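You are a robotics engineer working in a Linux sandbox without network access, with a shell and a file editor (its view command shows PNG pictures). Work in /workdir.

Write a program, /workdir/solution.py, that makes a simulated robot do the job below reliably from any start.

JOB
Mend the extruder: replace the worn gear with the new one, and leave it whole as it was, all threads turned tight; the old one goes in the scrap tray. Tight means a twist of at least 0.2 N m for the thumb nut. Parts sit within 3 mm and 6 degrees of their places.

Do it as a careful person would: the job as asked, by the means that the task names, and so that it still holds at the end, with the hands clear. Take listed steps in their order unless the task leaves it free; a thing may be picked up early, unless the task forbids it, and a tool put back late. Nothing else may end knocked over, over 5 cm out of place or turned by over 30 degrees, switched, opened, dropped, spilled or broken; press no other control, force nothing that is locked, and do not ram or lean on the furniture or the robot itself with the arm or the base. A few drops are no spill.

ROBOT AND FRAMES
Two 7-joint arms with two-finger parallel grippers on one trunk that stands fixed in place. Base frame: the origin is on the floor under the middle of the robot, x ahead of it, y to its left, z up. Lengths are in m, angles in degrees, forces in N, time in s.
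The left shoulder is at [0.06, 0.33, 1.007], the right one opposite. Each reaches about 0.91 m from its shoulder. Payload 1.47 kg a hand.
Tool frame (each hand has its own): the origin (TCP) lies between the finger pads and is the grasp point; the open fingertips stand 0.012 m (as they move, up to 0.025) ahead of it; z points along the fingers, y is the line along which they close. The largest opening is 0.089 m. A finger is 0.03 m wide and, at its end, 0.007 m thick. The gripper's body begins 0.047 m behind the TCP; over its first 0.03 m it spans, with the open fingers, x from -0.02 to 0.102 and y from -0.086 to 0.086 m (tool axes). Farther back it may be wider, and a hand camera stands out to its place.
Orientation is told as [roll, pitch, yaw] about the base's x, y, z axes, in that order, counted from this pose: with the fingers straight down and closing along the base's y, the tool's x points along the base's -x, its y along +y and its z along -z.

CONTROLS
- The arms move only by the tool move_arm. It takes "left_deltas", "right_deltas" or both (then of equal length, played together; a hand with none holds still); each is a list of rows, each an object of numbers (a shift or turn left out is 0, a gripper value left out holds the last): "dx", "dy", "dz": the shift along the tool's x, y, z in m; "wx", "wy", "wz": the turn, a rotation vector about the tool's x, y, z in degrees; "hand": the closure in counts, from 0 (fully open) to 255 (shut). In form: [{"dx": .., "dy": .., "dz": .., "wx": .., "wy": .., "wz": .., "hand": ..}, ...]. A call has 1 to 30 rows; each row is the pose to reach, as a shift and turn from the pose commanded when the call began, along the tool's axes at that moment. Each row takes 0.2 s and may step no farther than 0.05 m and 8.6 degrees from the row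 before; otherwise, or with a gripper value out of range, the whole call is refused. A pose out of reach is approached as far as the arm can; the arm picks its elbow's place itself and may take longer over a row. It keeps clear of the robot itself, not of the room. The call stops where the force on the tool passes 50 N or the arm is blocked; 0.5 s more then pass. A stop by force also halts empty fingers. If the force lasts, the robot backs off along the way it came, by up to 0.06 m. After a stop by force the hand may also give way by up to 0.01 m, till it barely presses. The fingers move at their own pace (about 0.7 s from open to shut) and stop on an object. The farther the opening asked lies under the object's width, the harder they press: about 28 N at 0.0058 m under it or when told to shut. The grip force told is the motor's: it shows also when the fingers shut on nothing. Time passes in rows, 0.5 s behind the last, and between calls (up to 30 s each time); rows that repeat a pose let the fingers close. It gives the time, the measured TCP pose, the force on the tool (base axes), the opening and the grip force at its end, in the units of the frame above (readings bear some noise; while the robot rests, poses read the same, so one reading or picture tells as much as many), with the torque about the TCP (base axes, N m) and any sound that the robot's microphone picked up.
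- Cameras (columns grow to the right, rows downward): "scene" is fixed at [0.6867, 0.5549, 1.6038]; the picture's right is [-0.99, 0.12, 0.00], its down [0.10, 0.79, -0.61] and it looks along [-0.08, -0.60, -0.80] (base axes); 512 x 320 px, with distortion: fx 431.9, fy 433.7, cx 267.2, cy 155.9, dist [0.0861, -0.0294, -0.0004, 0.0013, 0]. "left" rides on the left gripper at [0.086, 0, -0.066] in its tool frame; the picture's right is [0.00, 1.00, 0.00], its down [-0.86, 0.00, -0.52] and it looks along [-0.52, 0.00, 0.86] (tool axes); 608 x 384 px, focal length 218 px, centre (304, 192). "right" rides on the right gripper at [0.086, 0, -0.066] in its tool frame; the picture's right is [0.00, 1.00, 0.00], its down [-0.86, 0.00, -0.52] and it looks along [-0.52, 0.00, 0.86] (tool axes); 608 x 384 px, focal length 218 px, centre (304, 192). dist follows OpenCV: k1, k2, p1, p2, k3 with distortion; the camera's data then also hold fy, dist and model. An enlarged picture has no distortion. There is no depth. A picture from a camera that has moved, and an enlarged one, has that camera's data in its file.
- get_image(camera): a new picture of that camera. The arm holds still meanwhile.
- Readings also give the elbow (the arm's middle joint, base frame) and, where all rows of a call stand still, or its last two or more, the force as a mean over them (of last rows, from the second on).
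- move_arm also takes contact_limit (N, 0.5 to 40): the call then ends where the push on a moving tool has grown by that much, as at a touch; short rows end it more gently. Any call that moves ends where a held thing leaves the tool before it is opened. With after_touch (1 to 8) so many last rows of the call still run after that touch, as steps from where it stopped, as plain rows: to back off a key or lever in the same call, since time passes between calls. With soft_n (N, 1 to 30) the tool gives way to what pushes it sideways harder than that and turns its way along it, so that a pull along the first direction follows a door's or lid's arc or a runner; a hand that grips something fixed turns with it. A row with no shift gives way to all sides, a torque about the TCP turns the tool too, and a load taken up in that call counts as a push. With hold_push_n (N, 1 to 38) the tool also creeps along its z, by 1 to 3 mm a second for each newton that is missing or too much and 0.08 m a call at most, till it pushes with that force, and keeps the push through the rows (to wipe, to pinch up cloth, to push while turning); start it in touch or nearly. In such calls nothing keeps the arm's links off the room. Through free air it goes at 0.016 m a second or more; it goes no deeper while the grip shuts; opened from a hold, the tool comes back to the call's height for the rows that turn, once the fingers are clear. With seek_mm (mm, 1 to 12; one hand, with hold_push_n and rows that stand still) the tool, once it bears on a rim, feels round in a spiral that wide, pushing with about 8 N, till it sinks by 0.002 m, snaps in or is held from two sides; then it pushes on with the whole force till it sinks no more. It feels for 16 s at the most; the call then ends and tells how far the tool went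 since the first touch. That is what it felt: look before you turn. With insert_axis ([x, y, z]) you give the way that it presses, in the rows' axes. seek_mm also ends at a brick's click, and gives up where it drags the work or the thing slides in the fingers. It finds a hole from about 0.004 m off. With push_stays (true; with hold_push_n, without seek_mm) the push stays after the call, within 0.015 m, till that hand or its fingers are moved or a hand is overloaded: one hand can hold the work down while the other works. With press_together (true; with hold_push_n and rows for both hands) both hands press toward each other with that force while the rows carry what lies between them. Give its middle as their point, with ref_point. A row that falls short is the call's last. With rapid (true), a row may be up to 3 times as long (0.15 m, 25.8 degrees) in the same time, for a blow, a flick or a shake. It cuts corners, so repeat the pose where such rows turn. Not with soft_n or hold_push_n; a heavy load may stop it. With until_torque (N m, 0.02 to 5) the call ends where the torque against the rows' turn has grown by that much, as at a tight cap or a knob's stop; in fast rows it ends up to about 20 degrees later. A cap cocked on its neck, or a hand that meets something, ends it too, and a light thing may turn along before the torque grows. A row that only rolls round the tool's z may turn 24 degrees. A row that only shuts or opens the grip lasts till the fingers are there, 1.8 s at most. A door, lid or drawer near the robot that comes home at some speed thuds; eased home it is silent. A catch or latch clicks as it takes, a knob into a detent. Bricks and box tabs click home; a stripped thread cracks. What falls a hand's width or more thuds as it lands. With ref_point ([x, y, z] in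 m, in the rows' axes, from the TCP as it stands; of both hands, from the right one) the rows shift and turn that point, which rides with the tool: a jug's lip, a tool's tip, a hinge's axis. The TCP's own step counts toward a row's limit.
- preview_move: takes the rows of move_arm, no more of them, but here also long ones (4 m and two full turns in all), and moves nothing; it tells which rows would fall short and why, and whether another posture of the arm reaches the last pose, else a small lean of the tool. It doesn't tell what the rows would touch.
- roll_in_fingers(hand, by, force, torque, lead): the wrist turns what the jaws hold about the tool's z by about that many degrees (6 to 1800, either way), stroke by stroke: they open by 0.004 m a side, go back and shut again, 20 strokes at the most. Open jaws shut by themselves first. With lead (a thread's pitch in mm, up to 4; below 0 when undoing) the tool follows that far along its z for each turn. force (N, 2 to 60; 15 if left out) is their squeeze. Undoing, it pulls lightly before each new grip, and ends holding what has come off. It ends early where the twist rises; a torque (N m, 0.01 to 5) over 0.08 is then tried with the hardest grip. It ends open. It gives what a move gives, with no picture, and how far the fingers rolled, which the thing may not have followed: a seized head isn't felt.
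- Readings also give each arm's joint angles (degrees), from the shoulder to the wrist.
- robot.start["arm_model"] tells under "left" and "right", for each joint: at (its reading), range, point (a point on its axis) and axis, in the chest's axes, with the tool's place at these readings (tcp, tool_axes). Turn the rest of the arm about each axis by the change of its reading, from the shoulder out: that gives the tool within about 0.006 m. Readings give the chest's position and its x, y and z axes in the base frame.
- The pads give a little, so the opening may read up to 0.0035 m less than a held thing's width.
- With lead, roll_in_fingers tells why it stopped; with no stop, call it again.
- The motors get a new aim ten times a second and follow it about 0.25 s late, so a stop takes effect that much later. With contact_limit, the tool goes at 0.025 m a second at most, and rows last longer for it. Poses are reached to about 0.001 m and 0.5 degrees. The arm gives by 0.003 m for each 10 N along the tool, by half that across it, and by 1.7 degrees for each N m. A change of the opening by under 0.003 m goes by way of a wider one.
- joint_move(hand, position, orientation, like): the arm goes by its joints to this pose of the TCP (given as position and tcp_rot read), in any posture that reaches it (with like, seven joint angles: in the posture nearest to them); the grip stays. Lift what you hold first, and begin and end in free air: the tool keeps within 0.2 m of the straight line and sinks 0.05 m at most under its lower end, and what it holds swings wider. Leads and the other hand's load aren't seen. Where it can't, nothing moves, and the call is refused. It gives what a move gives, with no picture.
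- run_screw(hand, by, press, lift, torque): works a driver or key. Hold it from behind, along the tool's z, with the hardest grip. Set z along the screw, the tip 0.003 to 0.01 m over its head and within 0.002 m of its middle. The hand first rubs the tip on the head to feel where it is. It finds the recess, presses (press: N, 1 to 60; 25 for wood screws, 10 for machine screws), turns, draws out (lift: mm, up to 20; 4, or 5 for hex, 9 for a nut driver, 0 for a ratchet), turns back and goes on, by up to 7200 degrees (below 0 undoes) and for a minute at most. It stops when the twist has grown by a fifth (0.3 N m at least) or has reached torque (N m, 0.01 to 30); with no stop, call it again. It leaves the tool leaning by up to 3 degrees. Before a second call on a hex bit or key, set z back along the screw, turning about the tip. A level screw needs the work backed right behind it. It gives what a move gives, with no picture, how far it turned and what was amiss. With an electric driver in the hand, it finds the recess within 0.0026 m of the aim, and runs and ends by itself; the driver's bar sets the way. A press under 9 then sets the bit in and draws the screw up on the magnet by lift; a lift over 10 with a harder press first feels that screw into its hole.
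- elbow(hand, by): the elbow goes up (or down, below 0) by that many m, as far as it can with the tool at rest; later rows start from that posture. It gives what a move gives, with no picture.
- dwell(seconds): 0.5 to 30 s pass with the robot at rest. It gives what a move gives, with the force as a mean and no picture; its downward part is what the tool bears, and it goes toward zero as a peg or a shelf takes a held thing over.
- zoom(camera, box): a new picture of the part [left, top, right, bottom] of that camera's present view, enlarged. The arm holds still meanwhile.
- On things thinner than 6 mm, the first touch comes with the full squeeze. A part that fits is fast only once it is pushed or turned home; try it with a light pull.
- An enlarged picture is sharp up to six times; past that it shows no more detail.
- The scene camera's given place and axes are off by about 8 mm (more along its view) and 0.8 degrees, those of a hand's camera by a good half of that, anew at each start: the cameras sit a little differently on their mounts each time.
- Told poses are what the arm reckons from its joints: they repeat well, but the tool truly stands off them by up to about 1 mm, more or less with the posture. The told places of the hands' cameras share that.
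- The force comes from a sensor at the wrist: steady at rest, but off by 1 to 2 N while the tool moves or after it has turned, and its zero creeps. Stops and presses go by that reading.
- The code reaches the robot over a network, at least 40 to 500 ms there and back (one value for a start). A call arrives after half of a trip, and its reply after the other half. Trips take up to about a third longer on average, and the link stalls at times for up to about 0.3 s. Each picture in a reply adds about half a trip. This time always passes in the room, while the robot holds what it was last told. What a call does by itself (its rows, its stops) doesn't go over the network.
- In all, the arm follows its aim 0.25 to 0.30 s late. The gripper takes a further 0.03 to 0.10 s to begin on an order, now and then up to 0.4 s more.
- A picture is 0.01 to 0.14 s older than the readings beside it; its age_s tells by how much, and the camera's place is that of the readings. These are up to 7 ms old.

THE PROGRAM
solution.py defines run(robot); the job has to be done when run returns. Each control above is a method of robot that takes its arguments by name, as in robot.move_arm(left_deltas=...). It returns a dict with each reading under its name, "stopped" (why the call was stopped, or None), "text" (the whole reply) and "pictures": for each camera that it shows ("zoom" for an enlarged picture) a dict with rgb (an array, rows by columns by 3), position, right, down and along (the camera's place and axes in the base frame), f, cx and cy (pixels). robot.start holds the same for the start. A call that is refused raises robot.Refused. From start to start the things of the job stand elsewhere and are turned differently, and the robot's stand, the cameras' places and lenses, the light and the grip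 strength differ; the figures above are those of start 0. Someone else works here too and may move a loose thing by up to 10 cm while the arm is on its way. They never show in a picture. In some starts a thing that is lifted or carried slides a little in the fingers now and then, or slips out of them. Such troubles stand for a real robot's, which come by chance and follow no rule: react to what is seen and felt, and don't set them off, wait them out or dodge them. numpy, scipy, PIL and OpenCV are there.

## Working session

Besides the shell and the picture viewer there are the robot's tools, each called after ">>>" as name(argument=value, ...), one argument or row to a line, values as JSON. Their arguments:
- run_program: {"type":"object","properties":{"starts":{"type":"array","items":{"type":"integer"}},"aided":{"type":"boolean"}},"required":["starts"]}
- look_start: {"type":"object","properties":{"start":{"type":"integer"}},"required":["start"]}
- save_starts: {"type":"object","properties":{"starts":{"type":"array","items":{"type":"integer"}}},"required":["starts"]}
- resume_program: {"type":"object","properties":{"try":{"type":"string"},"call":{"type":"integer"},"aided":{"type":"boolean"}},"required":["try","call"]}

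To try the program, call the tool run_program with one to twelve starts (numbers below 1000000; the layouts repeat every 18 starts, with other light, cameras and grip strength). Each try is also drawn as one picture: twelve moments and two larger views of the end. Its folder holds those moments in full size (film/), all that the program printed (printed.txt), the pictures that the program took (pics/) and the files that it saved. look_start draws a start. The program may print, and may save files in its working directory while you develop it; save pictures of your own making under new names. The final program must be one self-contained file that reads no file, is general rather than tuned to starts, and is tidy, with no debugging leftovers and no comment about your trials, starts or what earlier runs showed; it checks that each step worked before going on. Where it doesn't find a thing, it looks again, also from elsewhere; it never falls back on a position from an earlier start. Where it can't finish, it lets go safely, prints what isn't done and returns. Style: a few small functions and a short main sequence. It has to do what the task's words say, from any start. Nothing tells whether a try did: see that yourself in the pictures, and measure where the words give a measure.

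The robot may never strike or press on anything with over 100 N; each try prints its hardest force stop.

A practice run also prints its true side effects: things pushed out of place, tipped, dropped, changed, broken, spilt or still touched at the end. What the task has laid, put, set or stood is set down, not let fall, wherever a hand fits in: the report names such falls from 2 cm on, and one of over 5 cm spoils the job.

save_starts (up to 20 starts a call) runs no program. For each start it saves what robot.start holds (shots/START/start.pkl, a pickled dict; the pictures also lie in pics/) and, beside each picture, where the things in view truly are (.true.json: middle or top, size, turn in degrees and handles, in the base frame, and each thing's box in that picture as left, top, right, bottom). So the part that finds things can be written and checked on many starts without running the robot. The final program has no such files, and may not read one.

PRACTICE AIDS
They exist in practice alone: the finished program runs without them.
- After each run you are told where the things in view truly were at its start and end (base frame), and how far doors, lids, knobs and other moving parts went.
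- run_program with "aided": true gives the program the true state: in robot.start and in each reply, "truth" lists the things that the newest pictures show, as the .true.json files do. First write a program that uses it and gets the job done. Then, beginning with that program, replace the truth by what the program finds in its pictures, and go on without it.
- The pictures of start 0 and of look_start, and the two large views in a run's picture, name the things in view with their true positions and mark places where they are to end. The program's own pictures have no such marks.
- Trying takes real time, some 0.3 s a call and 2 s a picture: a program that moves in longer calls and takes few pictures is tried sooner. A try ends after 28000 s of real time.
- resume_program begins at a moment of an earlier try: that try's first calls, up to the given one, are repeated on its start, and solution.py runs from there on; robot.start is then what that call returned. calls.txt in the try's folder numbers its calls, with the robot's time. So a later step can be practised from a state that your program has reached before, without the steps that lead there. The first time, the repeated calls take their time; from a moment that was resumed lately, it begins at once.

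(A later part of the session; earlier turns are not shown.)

```bash
cd /workdir/dev; cat seeing.py
```

```text
# ---------------------------------------------------------------- the bench as a map

USUAL_BENCH_HEIGHT, TRAY_FLOOR = 0.74, 0.004


def colours(rgb):
    """Masks of what the pixels show, with the light evened out on the green bench."""
    soft = cv2.GaussianBlur(rgb.astype(np.float32) + 1, (0, 0), 0.8)
    r, g, b = soft.transpose(2, 0, 1)
    greenish = (g > r) & (g > 1.08 * b) & (g > 0.57 * (r + b)) & (g < 0.8 * (r + b)) & (g > 50)
    if greenish.any():
        soft *= (115, 145, 110) / np.median(soft[greenish], 0)
    r, g, b = soft.transpose(2, 0, 1)
    masks = {"bench": (g > 1.12 * r) & (g > 1.12 * b) & (g < 1.6 * r) & (g < 1.7 * b) & (g > 50),
             "red": (r > 1.7 * g) & (r > 1.9 * b) & (r > 55),
             "blue": (b > 1.5 * r) & (b > 1.1 * g),
             "brass": (g > 1.9 * b) & (r > 0.95 * g) & (r < 1.7 * g) & (r > 45)}
    masks["dark"] = (soft.max(2) < 75) & ~np.any(list(masks.values()), 0)
    coloured = masks["bench"] | masks["red"] | masks["blue"] | ndimage.binary_dilation(masks["brass"], iterations=2)
    masks["other"] = ndimage.binary_opening(~coloured, iterations=2)
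    return masks


def blobs(view, mask, height, smallest, largest):
    """The middles of the mask's patches whose area on that level lies within the bounds, largest first."""
    contours, _ = cv2.findContours(mask.astype(np.uint8), cv2.RETR_LIST, cv2.CHAIN_APPROX_SIMPLE)
    found = []
    for contour in contours:
        outline = view.on_level(contour[:, 0], height)[:, :2].astype(np.float32)
        area = cv2.contourArea(cv2.convexHull(outline))
        if smallest < area < largest and cv2.contourArea(contour, oriented=True) < 0:
            found.append((area, np.r_[cv2.minAreaRect(outline)[0], height]))
    return [middle for _, middle in sorted(found, key=lambda blob: -blob[0])]


class Bench:
    """What lies where on the bench, seen from above."""
    CELL, CORNER, SIZE = 0.004, np.array([0.1, -0.6]), (250, 300)
    UNKNOWN, FREE, BLUE, RED = range(4)
    RIMS = {BLUE: 0.010, RED: 0.018}

    def __init__(self, height):
        self.height = height
        self.cells = self.CORNER + self.CELL * np.indices(self.SIZE).transpose(1, 2, 0)
        self.kind = np.zeros(self.SIZE, int)

    def update(self, view):
        """Takes in what a picture shows steeply enough from above. A tray shows at its foot and its rim alike."""
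        masks = colours(view.rgb)
        kind = np.select([view.hidden(), masks["bench"], masks["blue"], masks["red"]],
                         [-1, self.FREE, self.BLUE, self.RED], self.UNKNOWN)
        level = lambda up: np.dstack([self.cells, np.full(self.SIZE, self.height + up)])
        shown = lambda up: ndimage.map_coordinates(kind, view.pixels(level(up)).T[::-1], order=0, cval=-1).T
        seen = shown(0)
        for tray, rim in self.RIMS.items():
            seen[(seen == tray) & (shown(rim) == self.FREE)] = self.FREE
        near = np.linalg.norm(level(0) - view.eye, axis=2) < 1.7 * (view.eye[2] - self.height)
        self.kind = np.where((seen >= 0) & near, seen, self.kind)

    def top(self):
        """The cells within the bench's outline."""
        corners = np.argwhere(self.kind == self.FREE)[:, ::-1].astype(np.int32)
        mask = np.zeros(self.SIZE, np.uint8)
        return (cv2.fillConvexPoly(mask, cv2.convexHull(corners), 1) if len(corners) else mask) > 0

    def low(self, extruder):
        """The cells where a loose part may lie."""
        return self.top() & (self.relief(extruder) < 0.04)

    def relief(self, extruder):
        """How high things may stand. Whatever is wide and no tray rises, at the back, like the leaning leaflet."""
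        grown = lambda mask, by: ndimage.distance_transform_edt(~mask) * self.CELL <= by
        wide = lambda mask, half: grown(~grown(~mask, half), half)
        back = self.cells[..., 0] > extruder[0] - 0.06
        strange = (self.kind == self.UNKNOWN) & (self.away(extruder) > 0.08) & (back | self.top())
        strange = wide(strange, 0.025) | wide((self.kind == self.BLUE) | strange, 0.06)
        heights = 0.02 * strange + 1.4 * self.CELL * ndimage.distance_transform_edt(strange)
        heights = np.minimum(heights, np.where(back, 0.28, 0.045))
        for tray, rim in self.RIMS.items():
            outside = wide(self.kind != tray, 0.02)
            heights = np.maximum(heights, ~outside * np.where(grown(outside, 0.008), rim, TRAY_FLOOR))
        return ndimage.grey_dilation(heights, 3)

    def read(self, layer, points):
        index = np.rint((np.asarray(points)[..., :2] - self.CORNER) / self.CELL).astype(int)
        return layer[tuple(np.moveaxis(np.clip(index, 0, np.array(self.SIZE) - 1), -1, 0))]

    def shows(self, kind, middle, radius):
        """Whether the bench is of that kind all round a point."""
        return np.mean(self.kind[self.away(middle) < radius] == kind) > 0.8

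    def near_tray(self, point):
        return np.isin(self.kind[self.away(point) < 0.025], (self.BLUE, self.RED)).any()

    def away(self, point):
        return np.linalg.norm(self.cells - point[:2], axis=2)

    def room(self):
        """For each cell, how far the bare bench goes round it."""
        return ndimage.distance_transform_edt(self.kind == self.FREE) * self.CELL
```

```bash
cd /workdir/dev; cat hand.py; sed -n 1,330p job.py
```

```text
# ---------------------------------------------------------------- a hand

class Trouble(Exception):
    """A step did not go as it should."""


FULL_GAP, OUT_OF_REACH = 0.0888, "out of reach"
MOUNT = pose((0.086, 0, -0.066)) @ leaning(-31.15) @ spin(90)
ACROSS = pose(turn=(90, 0, 0))


def fingertip(gap):
    """How far ahead of the TCP the fingertips stand; they swing on an arc."""
    return np.sqrt(0.055 ** 2 - (gap / 2 - 0.009) ** 2) - 0.0298


def fingers(gap):
    """The fingers and their links, in the tool's frame turned by ACROSS."""
    half, tip = gap / 2 / MM, fingertip(gap) / MM
    shape = [block(76, 40, -50, 50, at=(0, -62), blank=True)]
    for side in (-1, 1):
        layer = lambda a, b: sorted((side * (half + a), side * (half + b)))
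        shape += [block(29.5, 38, *layer(0.05, 2.4), at=(0, tip - 19.95), rounded=3.6),
                  block(28.85, 38, *layer(2.4, 7.6), at=(0, tip - 17.9), rounded=2.7),
                  block(28, 55, *layer(7.7, 16), at=(0, tip - 42), blank=True),
                  block(30, 45, *layer(1, 42), at=(0, tip - 60), blank=True)]
    return shape


def hand_outline(gap):
    """Points on the outside of the hand and on its camera's line of sight, in the tool's frame."""
    half, tip = gap / 2, fingertip(gap)
    points = [(x, side * (half + out), tip - back) for side in (-1, 1) for x in np.linspace(-0.015, 0.015, 5)
              for out, back in ((0, 0), (0.008, 0), (0, 0.012), (0.016, 0.014), (0.025, 0.03), (0.05, 0.055))]
    points += [(x, y, z) for y in (-0.035, 0, 0.035)
               for x, z in ((-0.045, -0.04), (-0.08, -0.09), (0.05, -0.035), (0.085, -0.035), (0.115, -0.035))]
    points += [(x, y, z) for y in (-0.05, 0, 0.05) for x, z in ((-0.06, -0.16), (-0.1, -0.21), (-0.125, -0.25))]
    return np.array(points + [(0.086 * k, 0, 0.015 - 0.081 * k) for k in (0.3, 0.45, 0.6, 0.8)])


class Hand:
    """One arm, moved by poses in the base frame."""

    def __init__(self, robot, side):
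        self.robot, self.side = robot, side
        self.mirror = 1 if side == "left" else -1
        self.shoulder = np.add(robot.start["chest position"], robot.start["arm_model"][side]["point"][0])
        self.correction, self.bias = np.eye(4), np.zeros(3)
        self.read(robot.start)
        self.aim = self.at

    def read(self, reply):
        value = lambda name: np.array(reply[f"{self.side}_{name}"])
        turn = Rotation.from_euler("xyz", value("tcp_rot"), degrees=True).as_rotvec(degrees=True)
        self.at = pose(value("position") + self.bias, turn) @ FINGERS_DOWN
        self.gap, self.force, self.moment = value("finger_gap"), value("contact_force"), value("moment")
        self.wrist_flipped = abs(value("joint angles")[4]) > 90 and value("joint angles")[5] < 0

    def bearing(self, position):
        return np.degrees(np.arctan2(*(position - self.shoulder)[1::-1]))

    def heading(self, T):
        """The tool's yaw, counted from the arm's line. The wrist has its stop at 0 and 360."""
        return (yaw_of(T @ FINGERS_DOWN) - self.bearing(T[:3, 3])) % 360

    def headed(self, position, heading):
        return tool_pose(position, self.bearing(np.array(position)) + heading)

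    def overreach(self, T):
        """By how much the arm would have to be longer for this pose."""
        wrist = carry(T, (0, 0, -0.247)) - self.shoulder
        along = wrist @ T[:3, 2]
        return max(0.0, np.hypot(np.sqrt(wrist @ wrist - along ** 2) - 0.076, along) - 0.642)

    def drawn_in(self, T):
        inward = (self.shoulder - T[:3, 3]) * (1, 1, 0)
        while self.overreach(T) > 0:
            T = shifted(T, 0.002 * inward / np.linalg.norm(inward))
        return T

    def unfold(self, goal):
        """Goes there by the joints, into the posture with the elbow up and the wrist the right way round."""
        like = [-self.mirror * self.bearing(goal[:3, 3]), 0, 0, 110, 0, 70, self.mirror * (self.heading(goal) - 180)]
        orientation = Rotation.from_matrix((goal @ FINGERS_DOWN)[:3, :3]).as_euler("xyz", degrees=True)
        self.read(self.robot.joint_move(hand=self.side, position=goal[:3, 3].tolist(),
                                        orientation=orientation.tolist(), like=[float(v) for v in like]))
        self.aim = self.at

    def play(self, steps, gap=None, **options):
        """Plays rows of (shift, turn) from the present aim. Gives why they were cut short, if they were."""
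        rows = [dict(zip(("dx", "dy", "dz", "wx", "wy", "wz"), map(float, np.r_[step]))) for step in steps]
        if gap is not None:
            rows[0]["hand"] = int(np.clip(round(255 * (1 - gap / FULL_GAP)), 0, 255))
        reply = self.robot.move_arm(**{f"{self.side}_deltas": rows}, **options)
        self.read(reply)
        cut_short = reply["stopped"] or (OUT_OF_REACH if OUT_OF_REACH in reply["text"] else None)
        self.aim = self.at if cut_short else self.aim @ pose(*steps[-1])
        return cut_short

    def path(self, start, goal, step):
        swing = self.heading(goal) - self.heading(start) + wrap(self.bearing(goal[:3, 3]) - self.bearing(start[:3, 3]))
        lean, shift = turn_of(inv(start) @ spin(-swing) @ goal), goal[:3, 3] - start[:3, 3]
        n = int(max(np.linalg.norm(shift) / step, (abs(swing) + np.linalg.norm(lean)) / 8)) + 1
        return [pose(start[:3, 3] + t * shift, (0, 0, t * swing)) @ pose(turn=turn_of(start)) @ pose(turn=t * lean)
                for t in np.arange(1, n + 1) / n]

    def follow(self, goals, step=0.04, gap=None, **options):
        poses = [T for a, b in zip([self.aim] + goals, goals) for T in self.path(a, b, step)]
        for k in range(0, len(poses), 24):
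            relative = [inv(self.aim) @ T for T in poses[k:k + 24]]
            cut_short = self.play([(T[:3, 3], turn_of(T)) for T in relative], gap, **options)
            if cut_short:
                return cut_short
        return None

    def move(self, *goals, **options):
        """A move through free air."""
        cut_short = self.follow(list(goals), **options)
        if cut_short:
            raise Trouble(f"a move was cut short ({cut_short})")

    def rise(self, by, **options):
        self.move(shifted(self.aim, by * UP), **options)

    def feel(self, goal, force):
        """Goes slowly, and stops at a touch. Gives why it stopped, if it did."""
        return self.follow([goal], step=0.005 if force > 6 else 0.003, contact_limit=force)

    def lower(self, by, force):
        return self.feel(shifted(self.aim, -by * UP), force)

    def grip(self, gap):
        self.play([((0, 0, 0), (0, 0, 0))] * 2, gap)

    def grips(self, width):
        return abs(self.gap - width) < 3.5 * MM

    def roll(self, degrees, advance=0.0, pace=20, **options):
        """Rolls about the tool's z, clockwise seen from behind, and advances along it."""
        n = min(30, int(np.ceil(abs(degrees) / pace)))
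        steps = [((0, 0, advance * k / n), (0, 0, degrees * k / n)) for k in range(1, n + 1)]
        return self.play(steps, **options)

    def view(self, picture):
        """The readings are brought in line with the camera's pose, so that seeing and moving agree."""
        view = View(picture, self.correction)
        tool = view.camera @ inv(MOUNT @ self.correction)
        self.bias = self.bias + (tool - self.at)[:3, 3]
        self.at, self.aim = tool, shifted(self.aim, (tool - self.aim)[:3, 3] / 2)
        view.in_the_way = [(fingers(self.gap), tool @ ACROSS)]
        return view

    def look(self):
        return self.view(self.robot.get_image(camera=self.side)["pictures"][self.side])

    def look_at(self, point, radius):
        """An enlarged picture of a ball round that point."""
        lens = self.robot.start["pictures"][self.side]
        size = np.array(lens["rgb"].shape[1::-1])
        x, y, depth = carry(inv(self.at @ MOUNT @ self.correction), point)
        box = size * np.clip(2 * lens["f"] * radius / max(depth, MM) / size[1], 1 / 6, 1)
        corner = np.clip(lens["f"] * np.array([x, y]) / max(depth, MM) + size / 2 - box / 2, 0, size - box)
        reply = self.robot.zoom(camera=self.side, box=[int(v) for v in np.r_[corner, corner + box]])
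        return self.view(reply["pictures"]["zoom"])

    def calibrate(self):
        """Finds how the camera sits on its mount from where it sees the fingers."""
        self.correction = np.eye(4)
        view = self.look_at(carry(self.at, (0, 0, 0.008)), 0.04)
        shape, told = view.in_the_way.pop()
        seen, share = locate(view, shape, told, 0.014, 0.014, (4, 4, 4, 0.2, 0.3, 0.05))
        self.correction = inv(view.camera) @ told @ inv(seen) @ view.camera
        return share > 0.6


# ---------------------------------------------------------------- the things

STUD, DOWEL, IDLER = (-24, 17), (24, -17), (18.6, 2)
EXTRUDER = [block(110, 100, -60, -48, rounded=1.5), block(42, 42, -48, -5.5, rounded=5, blank=True),
            block(67.8, 51.9, -5.5, 0, rounded=1.5), disc(2.4, 0, 15),
            disc(5.9, 0, 22, STUD), disc(2.8, 22, 33.5, STUD),
            disc(6, 0, 22, DOWEL), disc(3.1, 22, 26.6, DOWEL), disc(1.6, 29.9, 30, DOWEL),
            disc(6.3, 0, 8.2, IDLER), disc(2.7, 8.2, 8.21, IDLER),
            block(8, 11, 0, 7.5, (11, 20.9)), block(8, 11, 0, 7.5, (11, -20.9))]
NUT = [disc(13, -2, 7, sides=12), disc(7, -7, -2), disc(3.3, 7, 7.01), disc(3.3, -7.01, -7)]
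COVER = [block(68, 52, -4, 4, clear=True), disc(3.5, -4, 4, STUD, clear=True), disc(3.5, -4, 4, DOWEL, clear=True)]
GEAR = [disc(9, 0, 9.4), disc(8.4, 9.4, 10), disc(10, -10, 0), disc(2.75, 10, 10.01), disc(2.75, -10.01, -10)]
BANDED_GEAR = GEAR + [disc(10.1, -7.6, -3.6)]

PLATE_HEIGHT = 0.060
LEANS, END_LEAN = (-30, 50), -43
SEEN = 0.5


class Thing:
    """period: the turn after which it looks the same (0: round). at: its pose, None while it is lost."""

    def __init__(self, name, shape, radius, period):
        self.name, self.shape, self.radius, self.period = name, shape, radius * MM, period
        self.at = None

    def turns(self, within=180, step=5):
        half = min(self.period / 2, within)
        return [spin(a) for a in np.arange(-half, half + 1, step)]


class Part(Thing):
    """Measures in mm. tints: the colours that tell it on the bench and on the extruder. holds: where on its axis
    the pads take it, upright and upside down. bite: how far the fingertips go past that. seat: its middle on the
    extruder. entry: how far over that it is clear of the pins. tilts: the ways it may lie, the likeliest first."""

    def __init__(self, name, shape, tints, radius, period, width, holds, bite, seat, entry, tilts):
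        super().__init__(name, shape, radius, period)
        self.tints, self.tilts, self.holds = tints, tilts, np.array(holds) * MM
        self.width, self.opening, self.bite, self.entry = width * MM, (width + 14) * MM, bite * MM, entry * MM
        self.seat, self.seated = pose(np.array(seat) * MM), False
        self.yaws = (0, 180) if period == 180 else range(0, 360, 10)
        self.corners = np.concatenate([prism.starts for prism in shape])

    def rests(self, tilts, last):
        """Groups of turns that lay it at these tilts, to every side. The last known turn joins those near it."""
        for tilt in tilts:
            step = 15 if 30 < tilt < 150 else 45
            for sides in np.arange(0, 360, step).reshape(-1, 4) if tilt % 180 else [[0]]:
                turns = [spin(a) @ leaning(tilt) @ spin(-a) @ turn for a in sides for turn in self.turns(10, 10)]
                yield turns + [last] * any(turn[:, 2] @ last[:, 2] > 0.97 for turn in turns)


def gear(name, shape, tints):
    return Part(name, shape, tints, radius=13, period=0, width=18, holds=(5, -5), bite=4,
                seat=(0, 0, 10), entry=18, tilts=[(0, 180), (95,)])


# ---------------------------------------------------------------- seeing them

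class Cell:
    """The bench, the things on it, and the hand that works there."""

    def __init__(self, robot):
        self.robot, self.bench = robot, Bench(USUAL_BENCH_HEIGHT)
        self.extruder = Thing("extruder", EXTRUDER, radius=50, period=360)
        self.nut = Part("thumb nut", NUT, ("brass", "brass"), radius=15, period=30, width=25.5, holds=(2.5, 2.5),
                        bite=6.5, seat=(*STUD, 37), entry=6, tilts=[(0, 180), (90,), (40, 140)])
        self.cover = Part("cover", COVER, None, radius=40, period=180, width=52, holds=(0, 0), bite=3,
                          seat=(0, 0, 26), entry=14, tilts=[(0, 180, 15, 165), (30, 150), (90,)])
        self.worn_gear = gear("worn gear", BANDED_GEAR, ("other", "blue"))
        self.new_gear = gear("new gear", GEAR, ("brass", "brass"))
        self.parts = [self.nut, self.cover, self.worn_gear, self.new_gear]
        self.hand = self.held = self.in_hand = self.middle = None
        self.headings, self.bumps = deque((40, 130, 180, 230, 320)), []

    def known(self, but=None):
        """The shapes and poses of the things whose place is known."""
        if self.held:
            self.held.at = self.hand.at @ self.in_hand
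        return [(t.shape, t.at) for t in self.parts + [self.extruder] if t.at is not None and t is not but]

    def clearance(self, points, but):
        return np.min([prism.distance(carry(inv(T), points)) for shape, T in self.known(but) for prism in shape], 0)

    def seat(self, part):
        return self.extruder.at @ part.seat

    def note(self, part, at):
        """Notes where a part lies by itself, and whether that is on its pins."""
        off, level = at[:3, 3] - self.seat(part)[:3, 3], lean_of(at) < 8
        part.at = pose(at[:3, 3], (0, 0, yaw_of(at))) if level else at
        part.seated = level and np.linalg.norm(off[:2]) < 0.004 and off[2] < part.entry + MM

    def place_extruder(self, at):
        """What sits on the extruder moves with it."""
        for part in self.parts:
            if part.seated:
                part.at = at @ (part.seat if part.at is None else inv(self.extruder.at) @ part.at)
        self.extruder.at, self.middle = at, at[:3, 3]

    def close_up(self, thing, guess, reach):
        view = self.hand.look_at(guess[:3, 3], thing.radius + reach)
        view.in_the_way += self.known(but=thing)
        return view

    def measure(self, thing, guess, reach, depth, turns):
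        """The thing's pose near a guess, standing level, and the share of its edges that show there."""
        freedom = (2, 2, 2 * bool(depth), 0, 0, 2 * bool(thing.period))
        return locate(self.close_up(thing, guess, reach), thing.shape, guess, reach, depth, freedom, turns)

    def doubt(self, part, at, view):
        """Grows as a part at this pose would float, or be sunk into something, by more than the view can tell."""
        corners = carry(at, part.corners)
        clear, height = self.clearance(corners, part).min(), corners[:, 2].min() - self.bench.height
        floors = (0, TRAY_FLOOR) if self.bench.near_tray(at[:3, 3]) else (0,)
        unrest = -height if part is self.cover else min(abs(min(clear, height - floor)) for floor in floors)
        slack = 0.03 if part is self.nut and abs(at[2, 2]) < 0.9 else 0.007
        return 15 * max(0, unrest / np.linalg.norm(at[:3, 3] - view.eye) - slack)

    def recognise(self, part, guess, reach, depth):
        """The pose of a loose part near a guess, whichever way up it lies, and how well it suits the picture.
        The pose that explains the most edges wins; the way it was last seen to lie has a head start."""
        view, level = self.close_up(part, guess, reach), pose(guess[:3, 3], (0, 0, yaw_of(guess)))
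        freedom, best = (2, 2, 2, 1.5, 1.5, 2 * bool(part.period)), (-np.inf, guess, 0)
        others = [p.at[:3, 3] for p in self.parts if p is not part and p.at is not None and p.tints]
        for tilts in part.tilts:
            for turns in part.rests(tilts, inv(level) @ guess):
                at, share = locate(view, part.shape, level, reach, depth, freedom, turns)
                length = len(view.edges(part.shape, at, 1)[0]) * view.pixel_size(at[:3, 3]) / (7 * part.width)
                doubt, as_before = self.doubt(part, at, view), part.at is not None and at[:, 2] @ guess[:, 2] > 0.9
                merit = (share - 0.2) * length - doubt + 0.2 * (as_before and part is not self.cover)
                if merit > best[0] and all(np.linalg.norm(p - at[:3, 3]) > 0.012 for p in others):
                    best = (merit, at, share - doubt)
            if best[2] > 0.65:
                break
        return best[1:]

    def sight(self, part, reach=0.008):
        """Measures a part that lies near where it was last seen."""
        at, share = (self.measure(part, part.at, reach, 0.006, part.turns(15)) if part.seated
                     else self.recognise(part, part.at, reach, 0.008))
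        if share < SEEN:
            part.at, part.seated = None, False
            self.headings.rotate(-1)
            raise Trouble(f"the {part.name} is not where it should be")
        self.note(part, at)

    def sight_extruder(self):
        at, share = self.measure(self.extruder, self.extruder.at, 0.008, 0, self.extruder.turns(10))
        if share < SEEN:
            self.find_extruder()
            raise Trouble("the extruder was not where it should be")
        self.place_extruder(at)

    def check_grip(self):
        part = self.held
        if part and not self.hand.grips(part.width):
            self.held, part.at, part.seated = None, None, False
            raise Trouble(f"the {part.name} has slipped out of the fingers")

    def sight_held(self):
        """Measures how the part lies in the fingers, where it may slide and tip. Gives whether it was seen."""
        self.check_grip()
        part, guess, pivot = self.held, self.hand.at @ self.in_hand, inv(self.in_hand)[:3, 1]
        yaws = part.turns(10 * (part is self.nut), 10)
        turns = [pose(turn=pivot * a) @ yaw for a in range(-12, 13, 6) for yaw in yaws]
        freedom = (2, 1, 2, 0, 1.5, 0) if part is self.cover else (2, 2, 2, 1.5, 1.5, 2 * bool(part.period))
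        T, share = locate(self.close_up(part, guess, 0.006), part.shape, guess, 0.005, 0.008, freedom, turns)
        if share > SEEN:
            self.in_hand = inv(self.hand.at) @ T
        return share > SEEN

    # ------------------------------------------------------------ searching

    def chart(self):
        view = self.hand.look()
        view.in_the_way += self.known()
        self.bench.update(view)
        return view

    def overviews(self):
        """Wide pictures of the bench from one side after the other."""
        for _ in range(len(self.headings)):
            above = np.r_[self.middle[:2], self.bench.height + 0.25]
            goal = self.hand.headed(above, self.hand.mirror * self.headings[0])
            self.travel(self.hand.drawn_in(goal), None if self.held else FULL_GAP)
            yield self.chart()
            self.headings.rotate(-1)

    def dark_base(self, view):
        """The middle of the dark patch that has most of the bench and its trays round it."""
        a = np.radians(np.arange(0, 360, 10))
        ring = 0.09 * np.c_[np.cos(a), np.sin(a), 0 * a]
        bare = lambda p: np.mean(self.bench.read(self.bench.kind, p + ring) != Bench.UNKNOWN)
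        patches = blobs(view, colours(view.rgb)["dark"] & ~view.hidden(), self.bench.height + 0.012, 0.006, 0.025)
        return max((p for p in patches if bare(p) > 0.5), key=bare, default=None)

    def find_extruder(self):
        for view in self.overviews():
            view.in_the_way = view.in_the_way[:1]
            base = self.dark_base(view)
            if base is not None:
                guess = pose(np.r_[base[:2], self.bench.height + PLATE_HEIGHT])
                depth = 0.015 if self.extruder.at is None else 0
                at, share = self.measure(self.extruder, guess, 0.02, depth, self.extruder.turns())
                if share > SEEN:
                    self.place_extruder(at)
                    return self.chart()
        raise Trouble("the extruder is nowhere to be seen")

    def cover_guesses(self, view):
        """Where the clear cover might lie: where a wide picture shows something like its outline, or on its seat."""
        bench, masks, cover = self.bench, colours(view.rgb), self.cover
        view.bring_out_faint_edges(but=masks["red"] | masks["blue"] | masks["dark"] | view.hidden())
        view.in_the_way = []
        middle = pose(np.r_[self.middle[:2], bench.height + 0.004])
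        shifts = bench.cells[bench.low(self.middle) & (bench.away(self.middle) < 0.3)] - self.middle[:2]
        found = [search(view, cover.shape[:1], middle @ turn, np.c_[shifts, 0 * shifts[:, 0]], 2.0)
                 for turn in cover.turns()]
        return [T for _, T in sorted(found, key=lambda f: -f[0])[:2]] + [self.seat(cover)]

    def guesses(self, part, wide):
        """Where a part might lie: at small patches of its tint on the bench, or on the extruder low down or on top."""
        bench, area = self.bench, (part.width + 0.004) ** 2
        low = bench.low(self.middle)
        patches = blobs(wide, colours(wide.rgb)[part.tints[0]] & ~wide.hidden(), bench.height + 0.012, area / 8, 4 * area)
        yield from [pose(p) for p in patches if bench.read(low, p)][:6]
        close = self.hand.look_at(self.middle - 0.02 * UP, 0.08)
        close.in_the_way += [(shape, T) for shape, T in self.known() if shape not in (EXTRUDER, COVER)]
        mask = ndimage.binary_closing(colours(close.rgb)[part.tints[1]], iterations=2) & ~close.hidden()
        for height, within in ((0.085, 0.05), (0.02, 0.1)):
            patches = blobs(close, mask, bench.height + height, area / 40, 4 * area)
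            yield from [pose(p) for p in patches if np.linalg.norm((p - self.middle)[:2]) < within][:3]

    def find(self, part):
        """Looks for a part that is lost."""
        if part.at is not None:
            return
        for view in self.overviews():
            for guess in self.guesses(part, view) if part.tints else self.cover_guesses(view):
                at, share = self.recognise(part, guess, 0.016, 0.02)
                if share > SEEN + 0.1:
                    return self.note(part, at)
        raise Trouble(f"the {part.name} is nowhere to be seen")

    def find_tray(self):
        """The middle of the scrap tray."""
        for view in self.overviews():
            red = ndimage.binary_closing(colours(view.rgb)["red"], iterations=2)
            for middle in blobs(view, red, self.bench.height + 0.015, 0.007, 0.012):
                return middle
        raise Trouble("the scrap tray is nowhere to be seen")

    # ------------------------------------------------------------ choosing ways

    def intrusion(self, points, part, margin):
        """For each set of points: how deep they lie in the bench's things, or near the known ones but this part."""
        bench = self.bench
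        sunk = bench.read(bench.relief(self.middle), points) + bench.height - points[..., 2]
        near = margin - np.min([self.clearance(points + k * UP, part) for k in (0, 0.02, 0.04)], 0)
        return (np.maximum(sunk, 0) + np.maximum(near, 0)).sum(-1) / MM

    def costs(self, tools, part, heading=None, gap=None):
        """For each pose of the tool at a part: how far it is from being in reach, clear of things and handy."""
        hand, tools = self.hand, np.array(tools)
        heading, weight = (hand.heading(hand.aim), 0.01) if heading is None else (heading, 10)
        outline = hand_outline(part.opening if gap is None else gap)
        headings = np.array([hand.heading(T) for T in tools])
        leans = np.array([lean_of(T @ FINGERS_DOWN) for T in tools])
        cost = self.intrusion(np.array([carry(T, outline) for T in tools]), part, 0.005) + 0.3 * leans
        cost += [10 * hand.overreach(T) / MM for T in tools] + weight * abs(headings - heading)
        cost += 5 * np.maximum(abs(headings - 180) - np.where(leans > 35, 45, 155), 0)
        for bump in self.bumps:
            off = inv(bump) @ tools
            alike = 1.0 * (abs(off[:, 1, 1]) > 0.9) + (off[:, 2, 2] > 0.99) + (abs(off[:, 0, 3]) < 0.005)
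            cost += 20 * alike * (np.linalg.norm(off[:, :3, 3], axis=1) < 0.05)
        return cost

    def best(self, tools, part, heading=None, flaws=0, gap=None):
        return tools[int(np.argmin(self.costs(tools, part, heading, gap) + flaws))]

    def raised(self, T, height):
        return self.hand.drawn_in(shifted(T, max(0, self.bench.height + height - T[2, 3]) * UP))

    def travel(self, goal, gap=None):
        """Up, over everything, and carefully down to the goal. An arm that has got tangled is unfolded anew."""
        hand, over, step = self.hand, self.raised(goal, 0.15), 0.02 if self.held else 0.04
        cut_short = hand.aim[2, 3] < self.bench.height + 0.14 and hand.follow([self.raised(hand.aim, 0.15)], step)
        cut_short = cut_short or hand.follow([hand.drawn_in(T) for T in hand.path(hand.aim, over, step)], step, gap)
        if cut_short == OUT_OF_REACH or not cut_short and hand.wrist_flipped:
            hand.follow([self.raised(hand.aim, 0.22)], step)
            hand.unfold(self.raised(goal, 0.22))
            cut_short = hand.follow([over], step, gap)
        cut_short = cut_short or over[2, 3] > goal[2, 3] + MM and hand.feel(goal, 8)
        self.check_grip()
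        if cut_short:
            self.bumps.append(goal)
            raise Trouble(f"the hand did not get there ({cut_short})")

    def free_spot(self, part, to_lean):
        """The handiest place of bare bench for a part, with room for the hand to lean either way if need be."""
        bench, hand = self.bench, self.hand
        room = np.minimum(bench.room(), bench.away(self.middle) - 0.07)
        for other in self.parts:
            if other is not part and other.at is not None:
                room = np.minimum(room, bench.away(other.at[:3, 3]) - other.radius)
        reach, grid = bench.away(hand.shoulder), 4 if to_lean else 1
        cost = (bench.away(self.middle) + 5 * np.maximum(part.radius + 0.035 - room, 0))[::grid, ::grid]
        usable = ((room > part.radius + 0.01) & (reach > (0.46 if to_lean else 0.3)) & (reach < 0.67))[::grid, ::grid]
        spots, cost = bench.cells[::grid, ::grid][usable], cost[usable]
        if not len(spots):
            raise Trouble(f"there is no room for the {part.name}")
        for lean in (END_LEAN, LEANS[1]) if to_lean else ():
            tips = [hand.headed(np.r_[spot, bench.height + 0.012], 180) for spot in spots]
            cost += 0.01 * self.costs([T @ leaning(lean) @ pose((0, 0, -0.025)) for T in tips], part, 180)
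        return spots[cost.argmin()]


# ---------------------------------------------------------------- handling parts

def righting_lean(part, in_hand):
    """The lean of the tool that brings a held part into the most upright of its rests that the hand can manage.
    A part tips the last few degrees by itself, but the cover has to be stood true on its end."""
    slant = np.degrees(np.arctan2(in_hand[0, 2], -in_hand[2, 2]))
    for tilt in (0, 90, -90, 180):
        lean = wrap(slant - tilt)
        if part.period == 180 and abs(tilt) == 90:
```

```bash
cd /workdir/dev; sed -n 330,780p job.py
```

```text
        if part.period == 180 and abs(tilt) == 90:
            if END_LEAN - 2 <= lean <= LEANS[1]:
                return lean
        elif LEANS[0] - 15 <= lean <= LEANS[1] + 15:
            return np.clip(lean, *LEANS)


def nestle(part, in_hand, leans):
    """Moves a part between the pads till the fingers stay off its floor at each of these leans."""
    for lean in 3 * leans:
        down = leaning(-lean)[:3, 2]
        lowest = (fingertip(part.width) - 0.0036) * down[2] + 0.0112 * abs(down[0]) + 0.0036
        sunk, way = lowest + MM - (carry(in_hand, part.corners) @ down).max(), down * (2, 0, 1)
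        in_hand = shifted(in_hand, max(sunk, 0) * way / (way @ down))
    return in_hand


def grasp_of(cell, part, heading=None):
    """The best pose of the tool to grip a part from above, in tight places with the fingers' edges or very tips.
    A part that has tipped over is gripped so that it can be set down a quarter turn nearer to upright.
    The more the hand slants to the cover, the nearer to its end it grips it."""
    at, tools, flaws = part.at, [], []
    lying = part is not cell.cover and 20 < lean_of(at) < 160
    yaw, yaws = (np.degrees(np.arctan2(at[1, 2], at[0, 2])), (0, 180)) if lying else (yaw_of(at), part.yaws)
    hold, pads = part.holds[int(lean_of(at) > 135)] * UP, (fingertip(part.width) - part.bite) * UP
    ways = [(0, 0, 0)] if part.seated else ([(lean, 0, 0) for lean in (0, -10, 10, -20, 20, -30, 30, LEANS[1])]
                                            + [(0, x, z) for x in (-9, 0, 9) for z in (0, 4)]
                                            + [(lean, 0.35 * lean, 0) for lean in (-20, 20)])
    for lean, x, z in ways:
        for turn in yaws:
            in_hand = inv(tool_pose(at[:3, 3], yaw + turn) @ leaning(lean)) @ at
            later = righting_lean(part, in_hand)
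            if part is cell.cover:
                hold = (-0.035 * in_hand[2, 0] * abs(in_hand[2, 0]), 0, 0)
            in_hand = shifted(in_hand, pads + MM * np.array([x, 0, z]) - carry(in_hand, hold))
            in_hand = nestle(part, in_hand, (lean, later))
            tools.append(at @ inv(in_hand))
            flaws.append(0.7 * lean_of(FINGERS_DOWN @ leaning(later) @ in_hand)
                         + 4 * carry(in_hand, hold)[2] / MM + 1.5 * abs(x))
    return cell.best(tools, part, heading, flaws)


def hover(cell, part, heading=None):
    """Brings the open fingers over a part, turned as they are to grip it, and measures it from there."""
    cell.find(part)
    grasp = grasp_of(cell, part, heading)
    for _ in range(3):
        cell.travel(cell.hand.drawn_in(shifted(grasp, 0.04 * UP)), part.opening)
        if part.seated:
            cell.sight_extruder()
        cell.sight(part, 0.003 if part.seated else 0.008)
        grasp = grasp_of(cell, part)
        if np.linalg.norm(turn_of(inv(grasp) @ cell.hand.aim)) < 25:
            return grasp
    raise Trouble(f"the {part.name} looks different each time")


def drag_out(cell, part):
    """Draws a part into the open with the shut fingers' tips pressed on its top."""
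    hand, corners = cell.hand, carry(part.at, part.corners)
    top = np.r_[part.at[:2, 3], corners[:, 2].max()]
    halo = corners + 0.5 * (corners - top) * (1, 1, 0) + 0.003 * UP
    ways = np.array([0.03 * spin(a)[:3, 0] for a in range(0, 360, 20)])
    way = ways[np.argmin(sum(cell.intrusion(halo + k * ways[:, None], part, 0) for k in (0.3, 0.6, 1, 1.5)))]
    tools = [shifted(tool_pose(top, yaw) @ leaning(lean) @ pose(-fingertip(0) * UP), 0.25 * lean * MM * UP)
             for yaw in range(0, 360, 20) for lean in (0, 20)]
    cell.travel(shifted(cell.best(tools, part, gap=0), 0.015 * UP), 0)
    if hand.lower(0.025, 3):
        hand.rise(-0.001)
        hand.follow([shifted(hand.aim, way)], step=0.003)
    hand.rise(0.03, step=0.015)
    part.at = None
    cell.bumps.clear()


def approach(cell, part, heading=None):
    """Brings the open fingers down round a part. One that they have twice failed to get round is moved first."""
    hand, grasp = cell.hand, hover(cell, part, heading)
    if not part.seated and sum(np.linalg.norm((bump - grasp)[:2, 3]) < 0.04 for bump in cell.bumps) >= 2:
        drag_out(cell, part)
        grasp = hover(cell, part, heading)
    if hand.feel(shifted(grasp, 0.02 * UP), 5) or hand.feel(grasp, 5):
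        if np.linalg.norm((hand.at - grasp)[:3, 3]) > 0.004:
            cell.bumps.append(grasp)
            raise Trouble(f"the fingers met something at the {part.name}")


def close_on(cell, part):
    cell.hand.grip(0)
    if not cell.hand.grips(part.width):
        cell.hand.grip(part.opening)
        cell.bumps.append(cell.hand.aim)
        raise Trouble(f"the fingers did not close on the {part.name}")


def lift(cell, part):
    """Lifts the gripped part, clear of its pins if it is on them. The pads have squared and centred it."""
    cell.held, cell.in_hand = part, inv(cell.hand.at) @ part.at
    cell.in_hand[1, 3] = 0
    if part is cell.cover:
        y = cell.in_hand[:3, 1]
        cell.in_hand[:3, :3] = pose(turn=np.degrees(np.cross(y, (0, np.sign(y[1]), 0))))[:3, :3] @ cell.in_hand[:3, :3]
    stuck = cell.hand.lower(-part.entry - 0.004, 5)
    cell.check_grip()
    if stuck:
        let_go(cell)
        raise Trouble(f"the {part.name} did not come away")
    part.seated = False
    cell.bumps.clear()
    cell.sight_held()


def take(cell, part):
    if cell.held is not part:
        approach(cell, part)
        close_on(cell, part)
        lift(cell, part)


def held_square(cell):
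    return lean_of(cell.in_hand @ FINGERS_DOWN) < 12 and abs(cell.in_hand[0, 3]) < 0.006


def take_square(cell, part):
    """Takes a part upright in the middle of the fingers, by way of the bench where it can't be had so at once."""
    take(cell, part)
    if not held_square(cell):
        lay_aside(cell, part)
        take(cell, part)


def release(cell):
    """Notes that the held part now stands by itself."""
    part, cell.held = cell.held, None
    cell.note(part, cell.hand.at @ cell.in_hand)


def let_go(cell):
    cell.hand.grip(cell.held.opening)
    release(cell)
    cell.hand.rise(0.03, step=0.015)


def placing(cell, spot, floor):
    """The best pose of the tool to set the held part down on a spot. A steep hand points away from the robot."""
    part, tool = cell.held, leaning(righting_lean(cell.held, cell.in_hand)) @ pose(-cell.in_hand[:3, 3])
    middle = np.r_[spot[:2], floor - carry(FINGERS_DOWN @ tool @ cell.in_hand, part.corners)[:, 2].min()]
    tipped = lean_of(FINGERS_DOWN @ tool @ cell.in_hand) > 45
    return cell.best([cell.hand.headed(middle, a) @ tool for a in range(0, 360, 15)], part, 180 if tipped else None)


def grip_anew(cell):
    """Swings the open fingers round the top of the cover, which stands on its end, for its second quarter turn."""
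    hand, cover = cell.hand, cell.cover
    hand.grip(cover.opening)
    release(cell)
    hand.move(grasp_of(cell, cover, hand.heading(hand.aim)))
    close_on(cell, cover)
    lift(cell, cover)


def set_down(cell, spot, floor, kind):
    """Stands the held part on a spot, feeling for the floor there."""
    part, hand = cell.held, cell.hand
    cell.travel(shifted(placing(cell, spot, floor), 0.025 * UP))
    cell.chart()
    if not cell.bench.shows(kind, spot, part.radius + 0.01):
        raise Trouble(f"the place for the {part.name} has changed")
    cell.sight_held()
    goal = placing(cell, spot, floor)
    touched = hand.feel(shifted(goal, 0.008 * UP), 3) or hand.lower(0.014, 3)
    cell.check_grip()
    if not touched or hand.at[2, 3] - goal[2, 3] > 0.007:
        raise Trouble(f"the {part.name} did not come to stand")
    if part is cell.cover and abs((hand.at @ cell.in_hand)[2, 2]) < 0.5:
        return grip_anew(cell)
    let_go(cell)
    cell.sight(part)


def lay_aside(cell, part):
    """Stands a part upright on the bare bench."""
    for _ in range(5):
        take(cell, part)
        to_lean = lean_of(cell.in_hand @ FINGERS_DOWN) > 35
        set_down(cell, cell.free_spot(part, to_lean), cell.bench.height, Bench.FREE)
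        if lean_of(part.at) < 10:
            return
    raise Trouble(f"the {part.name} won't stand upright")


def line_up(cell, part, heading=None):
    """Holds the part upright just over its pins. Gives the tool's pose for the part on its seat."""
    hand = cell.hand
    take_square(cell, part)
    seatings = lambda: [cell.seat(part) @ spin(a) @ inv(cell.in_hand) for a in part.yaws]
    cell.travel(hand.drawn_in(shifted(cell.best(seatings(), part, heading), (part.entry + 0.018) * UP)))
    for _ in range(4):
        cell.sight_extruder()
        if not cell.sight_held():
            lay_aside(cell, part)
            raise Trouble(f"the {part.name} was not to be seen in the fingers")
        goal = min(seatings(), key=lambda T: np.linalg.norm(turn_of(inv(T) @ hand.aim)))
        over = shifted(goal, (part.entry + 0.004) * UP)
        miss = (hand.at - over) @ cell.in_hand[:, 3]
        if np.linalg.norm(miss[:2]) < 0.7 * MM and abs(miss[2]) < 2 * MM:
            break
        if hand.feel(over, 5):
            cell.check_grip()
            raise Trouble(f"the {part.name} met something over its seat")
    return goal


def check_seated(cell, part):
    cell.sight_extruder()
    cell.sight(part, 0.003)
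    off = np.linalg.norm((part.at - cell.seat(part))[:3, 3])
    if off > 2.5 * MM:
        raise Trouble(f"the {part.name} is {off / MM:.1f} mm off its seat")


def fit(cell, part):
    """Slides the gear or the cover down onto its seat."""
    hand = cell.hand
    goal = line_up(cell, part)
    hand.lower(hand.at[2, 3] - goal[2, 3] + 0.003, 6)
    cell.check_grip()
    if (hand.at @ cell.in_hand)[2, 3] - cell.seat(part)[2, 3] > 2.5 * MM:
        raise Trouble(f"the {part.name} did not go down onto its seat")
    let_go(cell)
    check_seated(cell, part)


# ---------------------------------------------------------------- the thumb nut

PITCH, STROKE = 0.001, 270
PRESS = 0.004
TIGHT = 0.28


def regrip_nut(cell, heading):
    """Turns the open fingers back round the nut and grips it anew. Gives its height over the seat."""
    hand, nut = cell.hand, cell.nut
    hand.grip(nut.opening)
    hand.roll(hand.heading(hand.aim) - heading)
    cell.sight(nut, 0.005)
    over = nut.holds[0] + fingertip(nut.width) - nut.bite
    hand.move(hand.headed(nut.at[:3, 3] + over * UP, heading), step=0.01)
    close_on(cell, nut)
    return nut.at[2, 3] - cell.seat(nut)[2, 3]


def turn_nut(cell, degrees, **options):
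    cut_short = cell.hand.roll(degrees, PITCH * degrees / 360, **options)
    cell.nut.at = shifted(cell.nut.at, -PITCH * degrees / 360 * UP) @ spin(-degrees)
    return cut_short


def on_thread(cell):
    """A light pull tells whether the thread holds the nut. If not, the nut is left a little raised."""
    hand, start = cell.hand, cell.hand.aim
    holds = hand.follow([shifted(start, 0.003 * UP)], step=0.0005, contact_limit=3) and hand.grips(cell.nut.width)
    if holds:
        hand.move(start)
    else:
        cell.nut.at = shifted(cell.nut.at, 0.003 * UP)
    return holds


def undo_nut(cell):
    """While the nut is tight, the hand presses the extruder onto the bench so that it does not turn along."""
    hand, nut = cell.hand, cell.nut
    approach(cell, nut, heading=45)
    for stroke in range(14):
        height = regrip_nut(cell, 45)
        if stroke == 0 or height < 0.4 * MM:
            hand.rise(-PRESS)
            turn_nut(cell, -60, pace=6)
            hand.rise(PRESS)
            turn_nut(cell, 60 - STROKE)
        else:
            turn_nut(cell, -STROKE)
        if height > nut.entry - 2 * MM and not on_thread(cell):
            return lift(cell, nut)
    raise Trouble("the thumb nut does not come off")


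def start_nut(cell):
    """Sets the nut on the stud and turns it about its own axis, pressing lightly, till the thread has it."""
    hand, nut = cell.hand, cell.nut
    line_up(cell, nut, heading=315)
    touched = hand.lower(0.012, 3)
    cell.check_grip()
    if not touched:
        raise Trouble("the thumb nut did not meet the stud")
    hand.rise(-0.0015)
    axis = pose((hand.aim @ cell.in_hand)[:3, 3])
    angles = np.arange(7.5, STROKE, 7.5)
    hand.follow([axis @ pose((0, 0, -PITCH * a / 360), (0, 0, -a)) @ inv(axis) @ hand.aim for a in angles])
    hand.rise(0.0015)
    if not on_thread(cell):
        raise Trouble("the thread did not take the thumb nut")
    release(cell)


def twist_home(cell):
    """One slow stroke with the extruder pressed onto the bench. Once the nut bears on the cover it goes on
    in small steps. Gives whether the twist, read at rest, has come up to tight."""
    hand = cell.hand
    hand.rise(-PRESS)
    if any(turn_nut(cell, 45, pace=3, until_torque=0.15) for _ in range(STROKE // 45 - 1)):
        hand.rise(-PRESS)
        for _ in range(18):
            turn_nut(cell, 3)
            if hand.moment[2] > TIGHT:
                return True
    hand.rise(PRESS)
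    return False


def tighten_nut(cell):
    for _ in range(16):
        if regrip_nut(cell, 315) > 1.3 * MM:
            turn_nut(cell, STROKE, until_torque=0.2)
        elif twist_home(cell):
            cell.hand.grip(cell.nut.opening)
            cell.hand.rise(0.035, step=0.015)
            return check_seated(cell, cell.nut)
    raise Trouble("the thumb nut does not get tight")


# ---------------------------------------------------------------- the job

def choose_hand(cell):
    """Takes the arm with the shorter reach to the work, and swings the other one aside."""
    robot = cell.robot
    view = View(robot.start["pictures"]["scene"])
    cell.bench.update(view)
    cell.middle = cell.dark_base(view)
    if cell.middle is None:
        cell.middle = np.array([0.55, 0, cell.bench.height])
    masks, low = colours(view.rgb), cell.bench.low(cell.middle)
    level = cell.bench.height + 0.015
    places = [(cell.middle, 0.58)] + [(p, 0.63) for p in blobs(view, masks["red"], level, 0.004, 0.02)]
    places += [(p, 0.68) for p in blobs(view, masks["brass"], level, 0.0001, 0.0007) if cell.bench.read(low, p)]
    strain = lambda hand: max(np.linalg.norm((p - hand.shoulder)[:2]) - easy for p, easy in places)
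    cell.hand, idle = sorted((Hand(robot, "left"), Hand(robot, "right")), key=strain)
    idle.unfold(idle.headed(idle.shoulder + (0.28, 0.08 * idle.mirror, 0.05), 180 - 130 * idle.mirror))
    hand, toward = cell.hand, (cell.middle - cell.hand.shoulder) * (1, 1, 0)
    hand.unfold(hand.headed(hand.shoulder + 0.42 * toward / np.linalg.norm(toward), 180 - 140 * hand.mirror))


def survey(cell):
    hand = cell.hand
    hand.grip(0.04)
    if not hand.calibrate():
        raise Trouble("the camera does not see the fingers")
    for part in (cell.nut, cell.cover, cell.worn_gear):
        part.seated = True
    cell.find_extruder()
    cell.find(cell.new_gear)
    hover(cell, cell.nut, heading=45)
    error = cell.nut.at[2, 3] - cell.seat(cell.nut)[2, 3]
    cell.nut.at = shifted(cell.nut.at, -error * UP)
    cell.place_extruder(shifted(cell.extruder.at, error * UP))
    cell.bench.height = cell.extruder.at[2, 3] - PLATE_HEIGHT


def take_off_nut(cell):
    cell.find(cell.nut)
    if cell.nut.seated:
        undo_nut(cell)
    lay_aside(cell, cell.nut)


def scrap_worn_gear(cell):
    tray = cell.find_tray()
    take_square(cell, cell.worn_gear)
    set_down(cell, tray, cell.bench.height + TRAY_FLOOR, Bench.RED)


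def screw_on_nut(cell):
    nut = cell.nut
    cell.find(nut)
    if nut.seated:
        approach(cell, nut, heading=315)
        close_on(cell, nut)
        if not on_thread(cell):
            lift(cell, nut)
    if not nut.seated:
        start_nut(cell)
    tighten_nut(cell)


def back_off(cell):
    """Frees the hand from whatever it was at. A part that is stuck is let go."""
    hand = cell.hand
    cell.check_grip()
    if not cell.held:
        hand.grip(hand.gap + 0.012)
    stuck = hand.lower(-0.03, 10)
    cell.check_grip()
    if stuck and cell.held:
        let_go(cell)


def attempt(cell, step, tries=16):
    """Gives whether the step was done. After a mishap it begins anew from how things then stand."""
    for again in range(tries):
        try:
            if again and cell.hand:
                back_off(cell)
            step(cell)
            return True
        except (Trouble, cell.robot.Refused) as trouble:
            print(f"Mishap: {trouble}.")
    return False


def withdraw(cell):
    """Sets down what the hand still holds and lifts it clear."""
    if cell.held:
        lay_aside(cell, cell.held)
    cell.hand.grip(cell.hand.gap + 0.012)
    cell.travel(cell.raised(cell.hand.aim, 0.25))


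STEPS = [("choose an arm", choose_hand),
         ("find the extruder and the new gear", survey),
         ("take off the thumb nut", take_off_nut),
         ("take off the cover", lambda cell: lay_aside(cell, cell.cover)),
         ("put the worn gear in the scrap tray", scrap_worn_gear),
         ("fit the new gear", lambda cell: fit(cell, cell.new_gear)),
         ("fit the cover", lambda cell: fit(cell, cell.cover)),
         ("screw the thumb nut on tight", screw_on_nut)]


def run(robot):
    cell = Cell(robot)
    to_do = list(STEPS)
    while to_do and attempt(cell, to_do[0][1]):
        to_do.pop(0)
    if cell.hand:
        attempt(cell, withdraw)
    print("Not done: " + ", ".join(name for name, _ in to_do) + "." if to_do else "The extruder is mended.")
```

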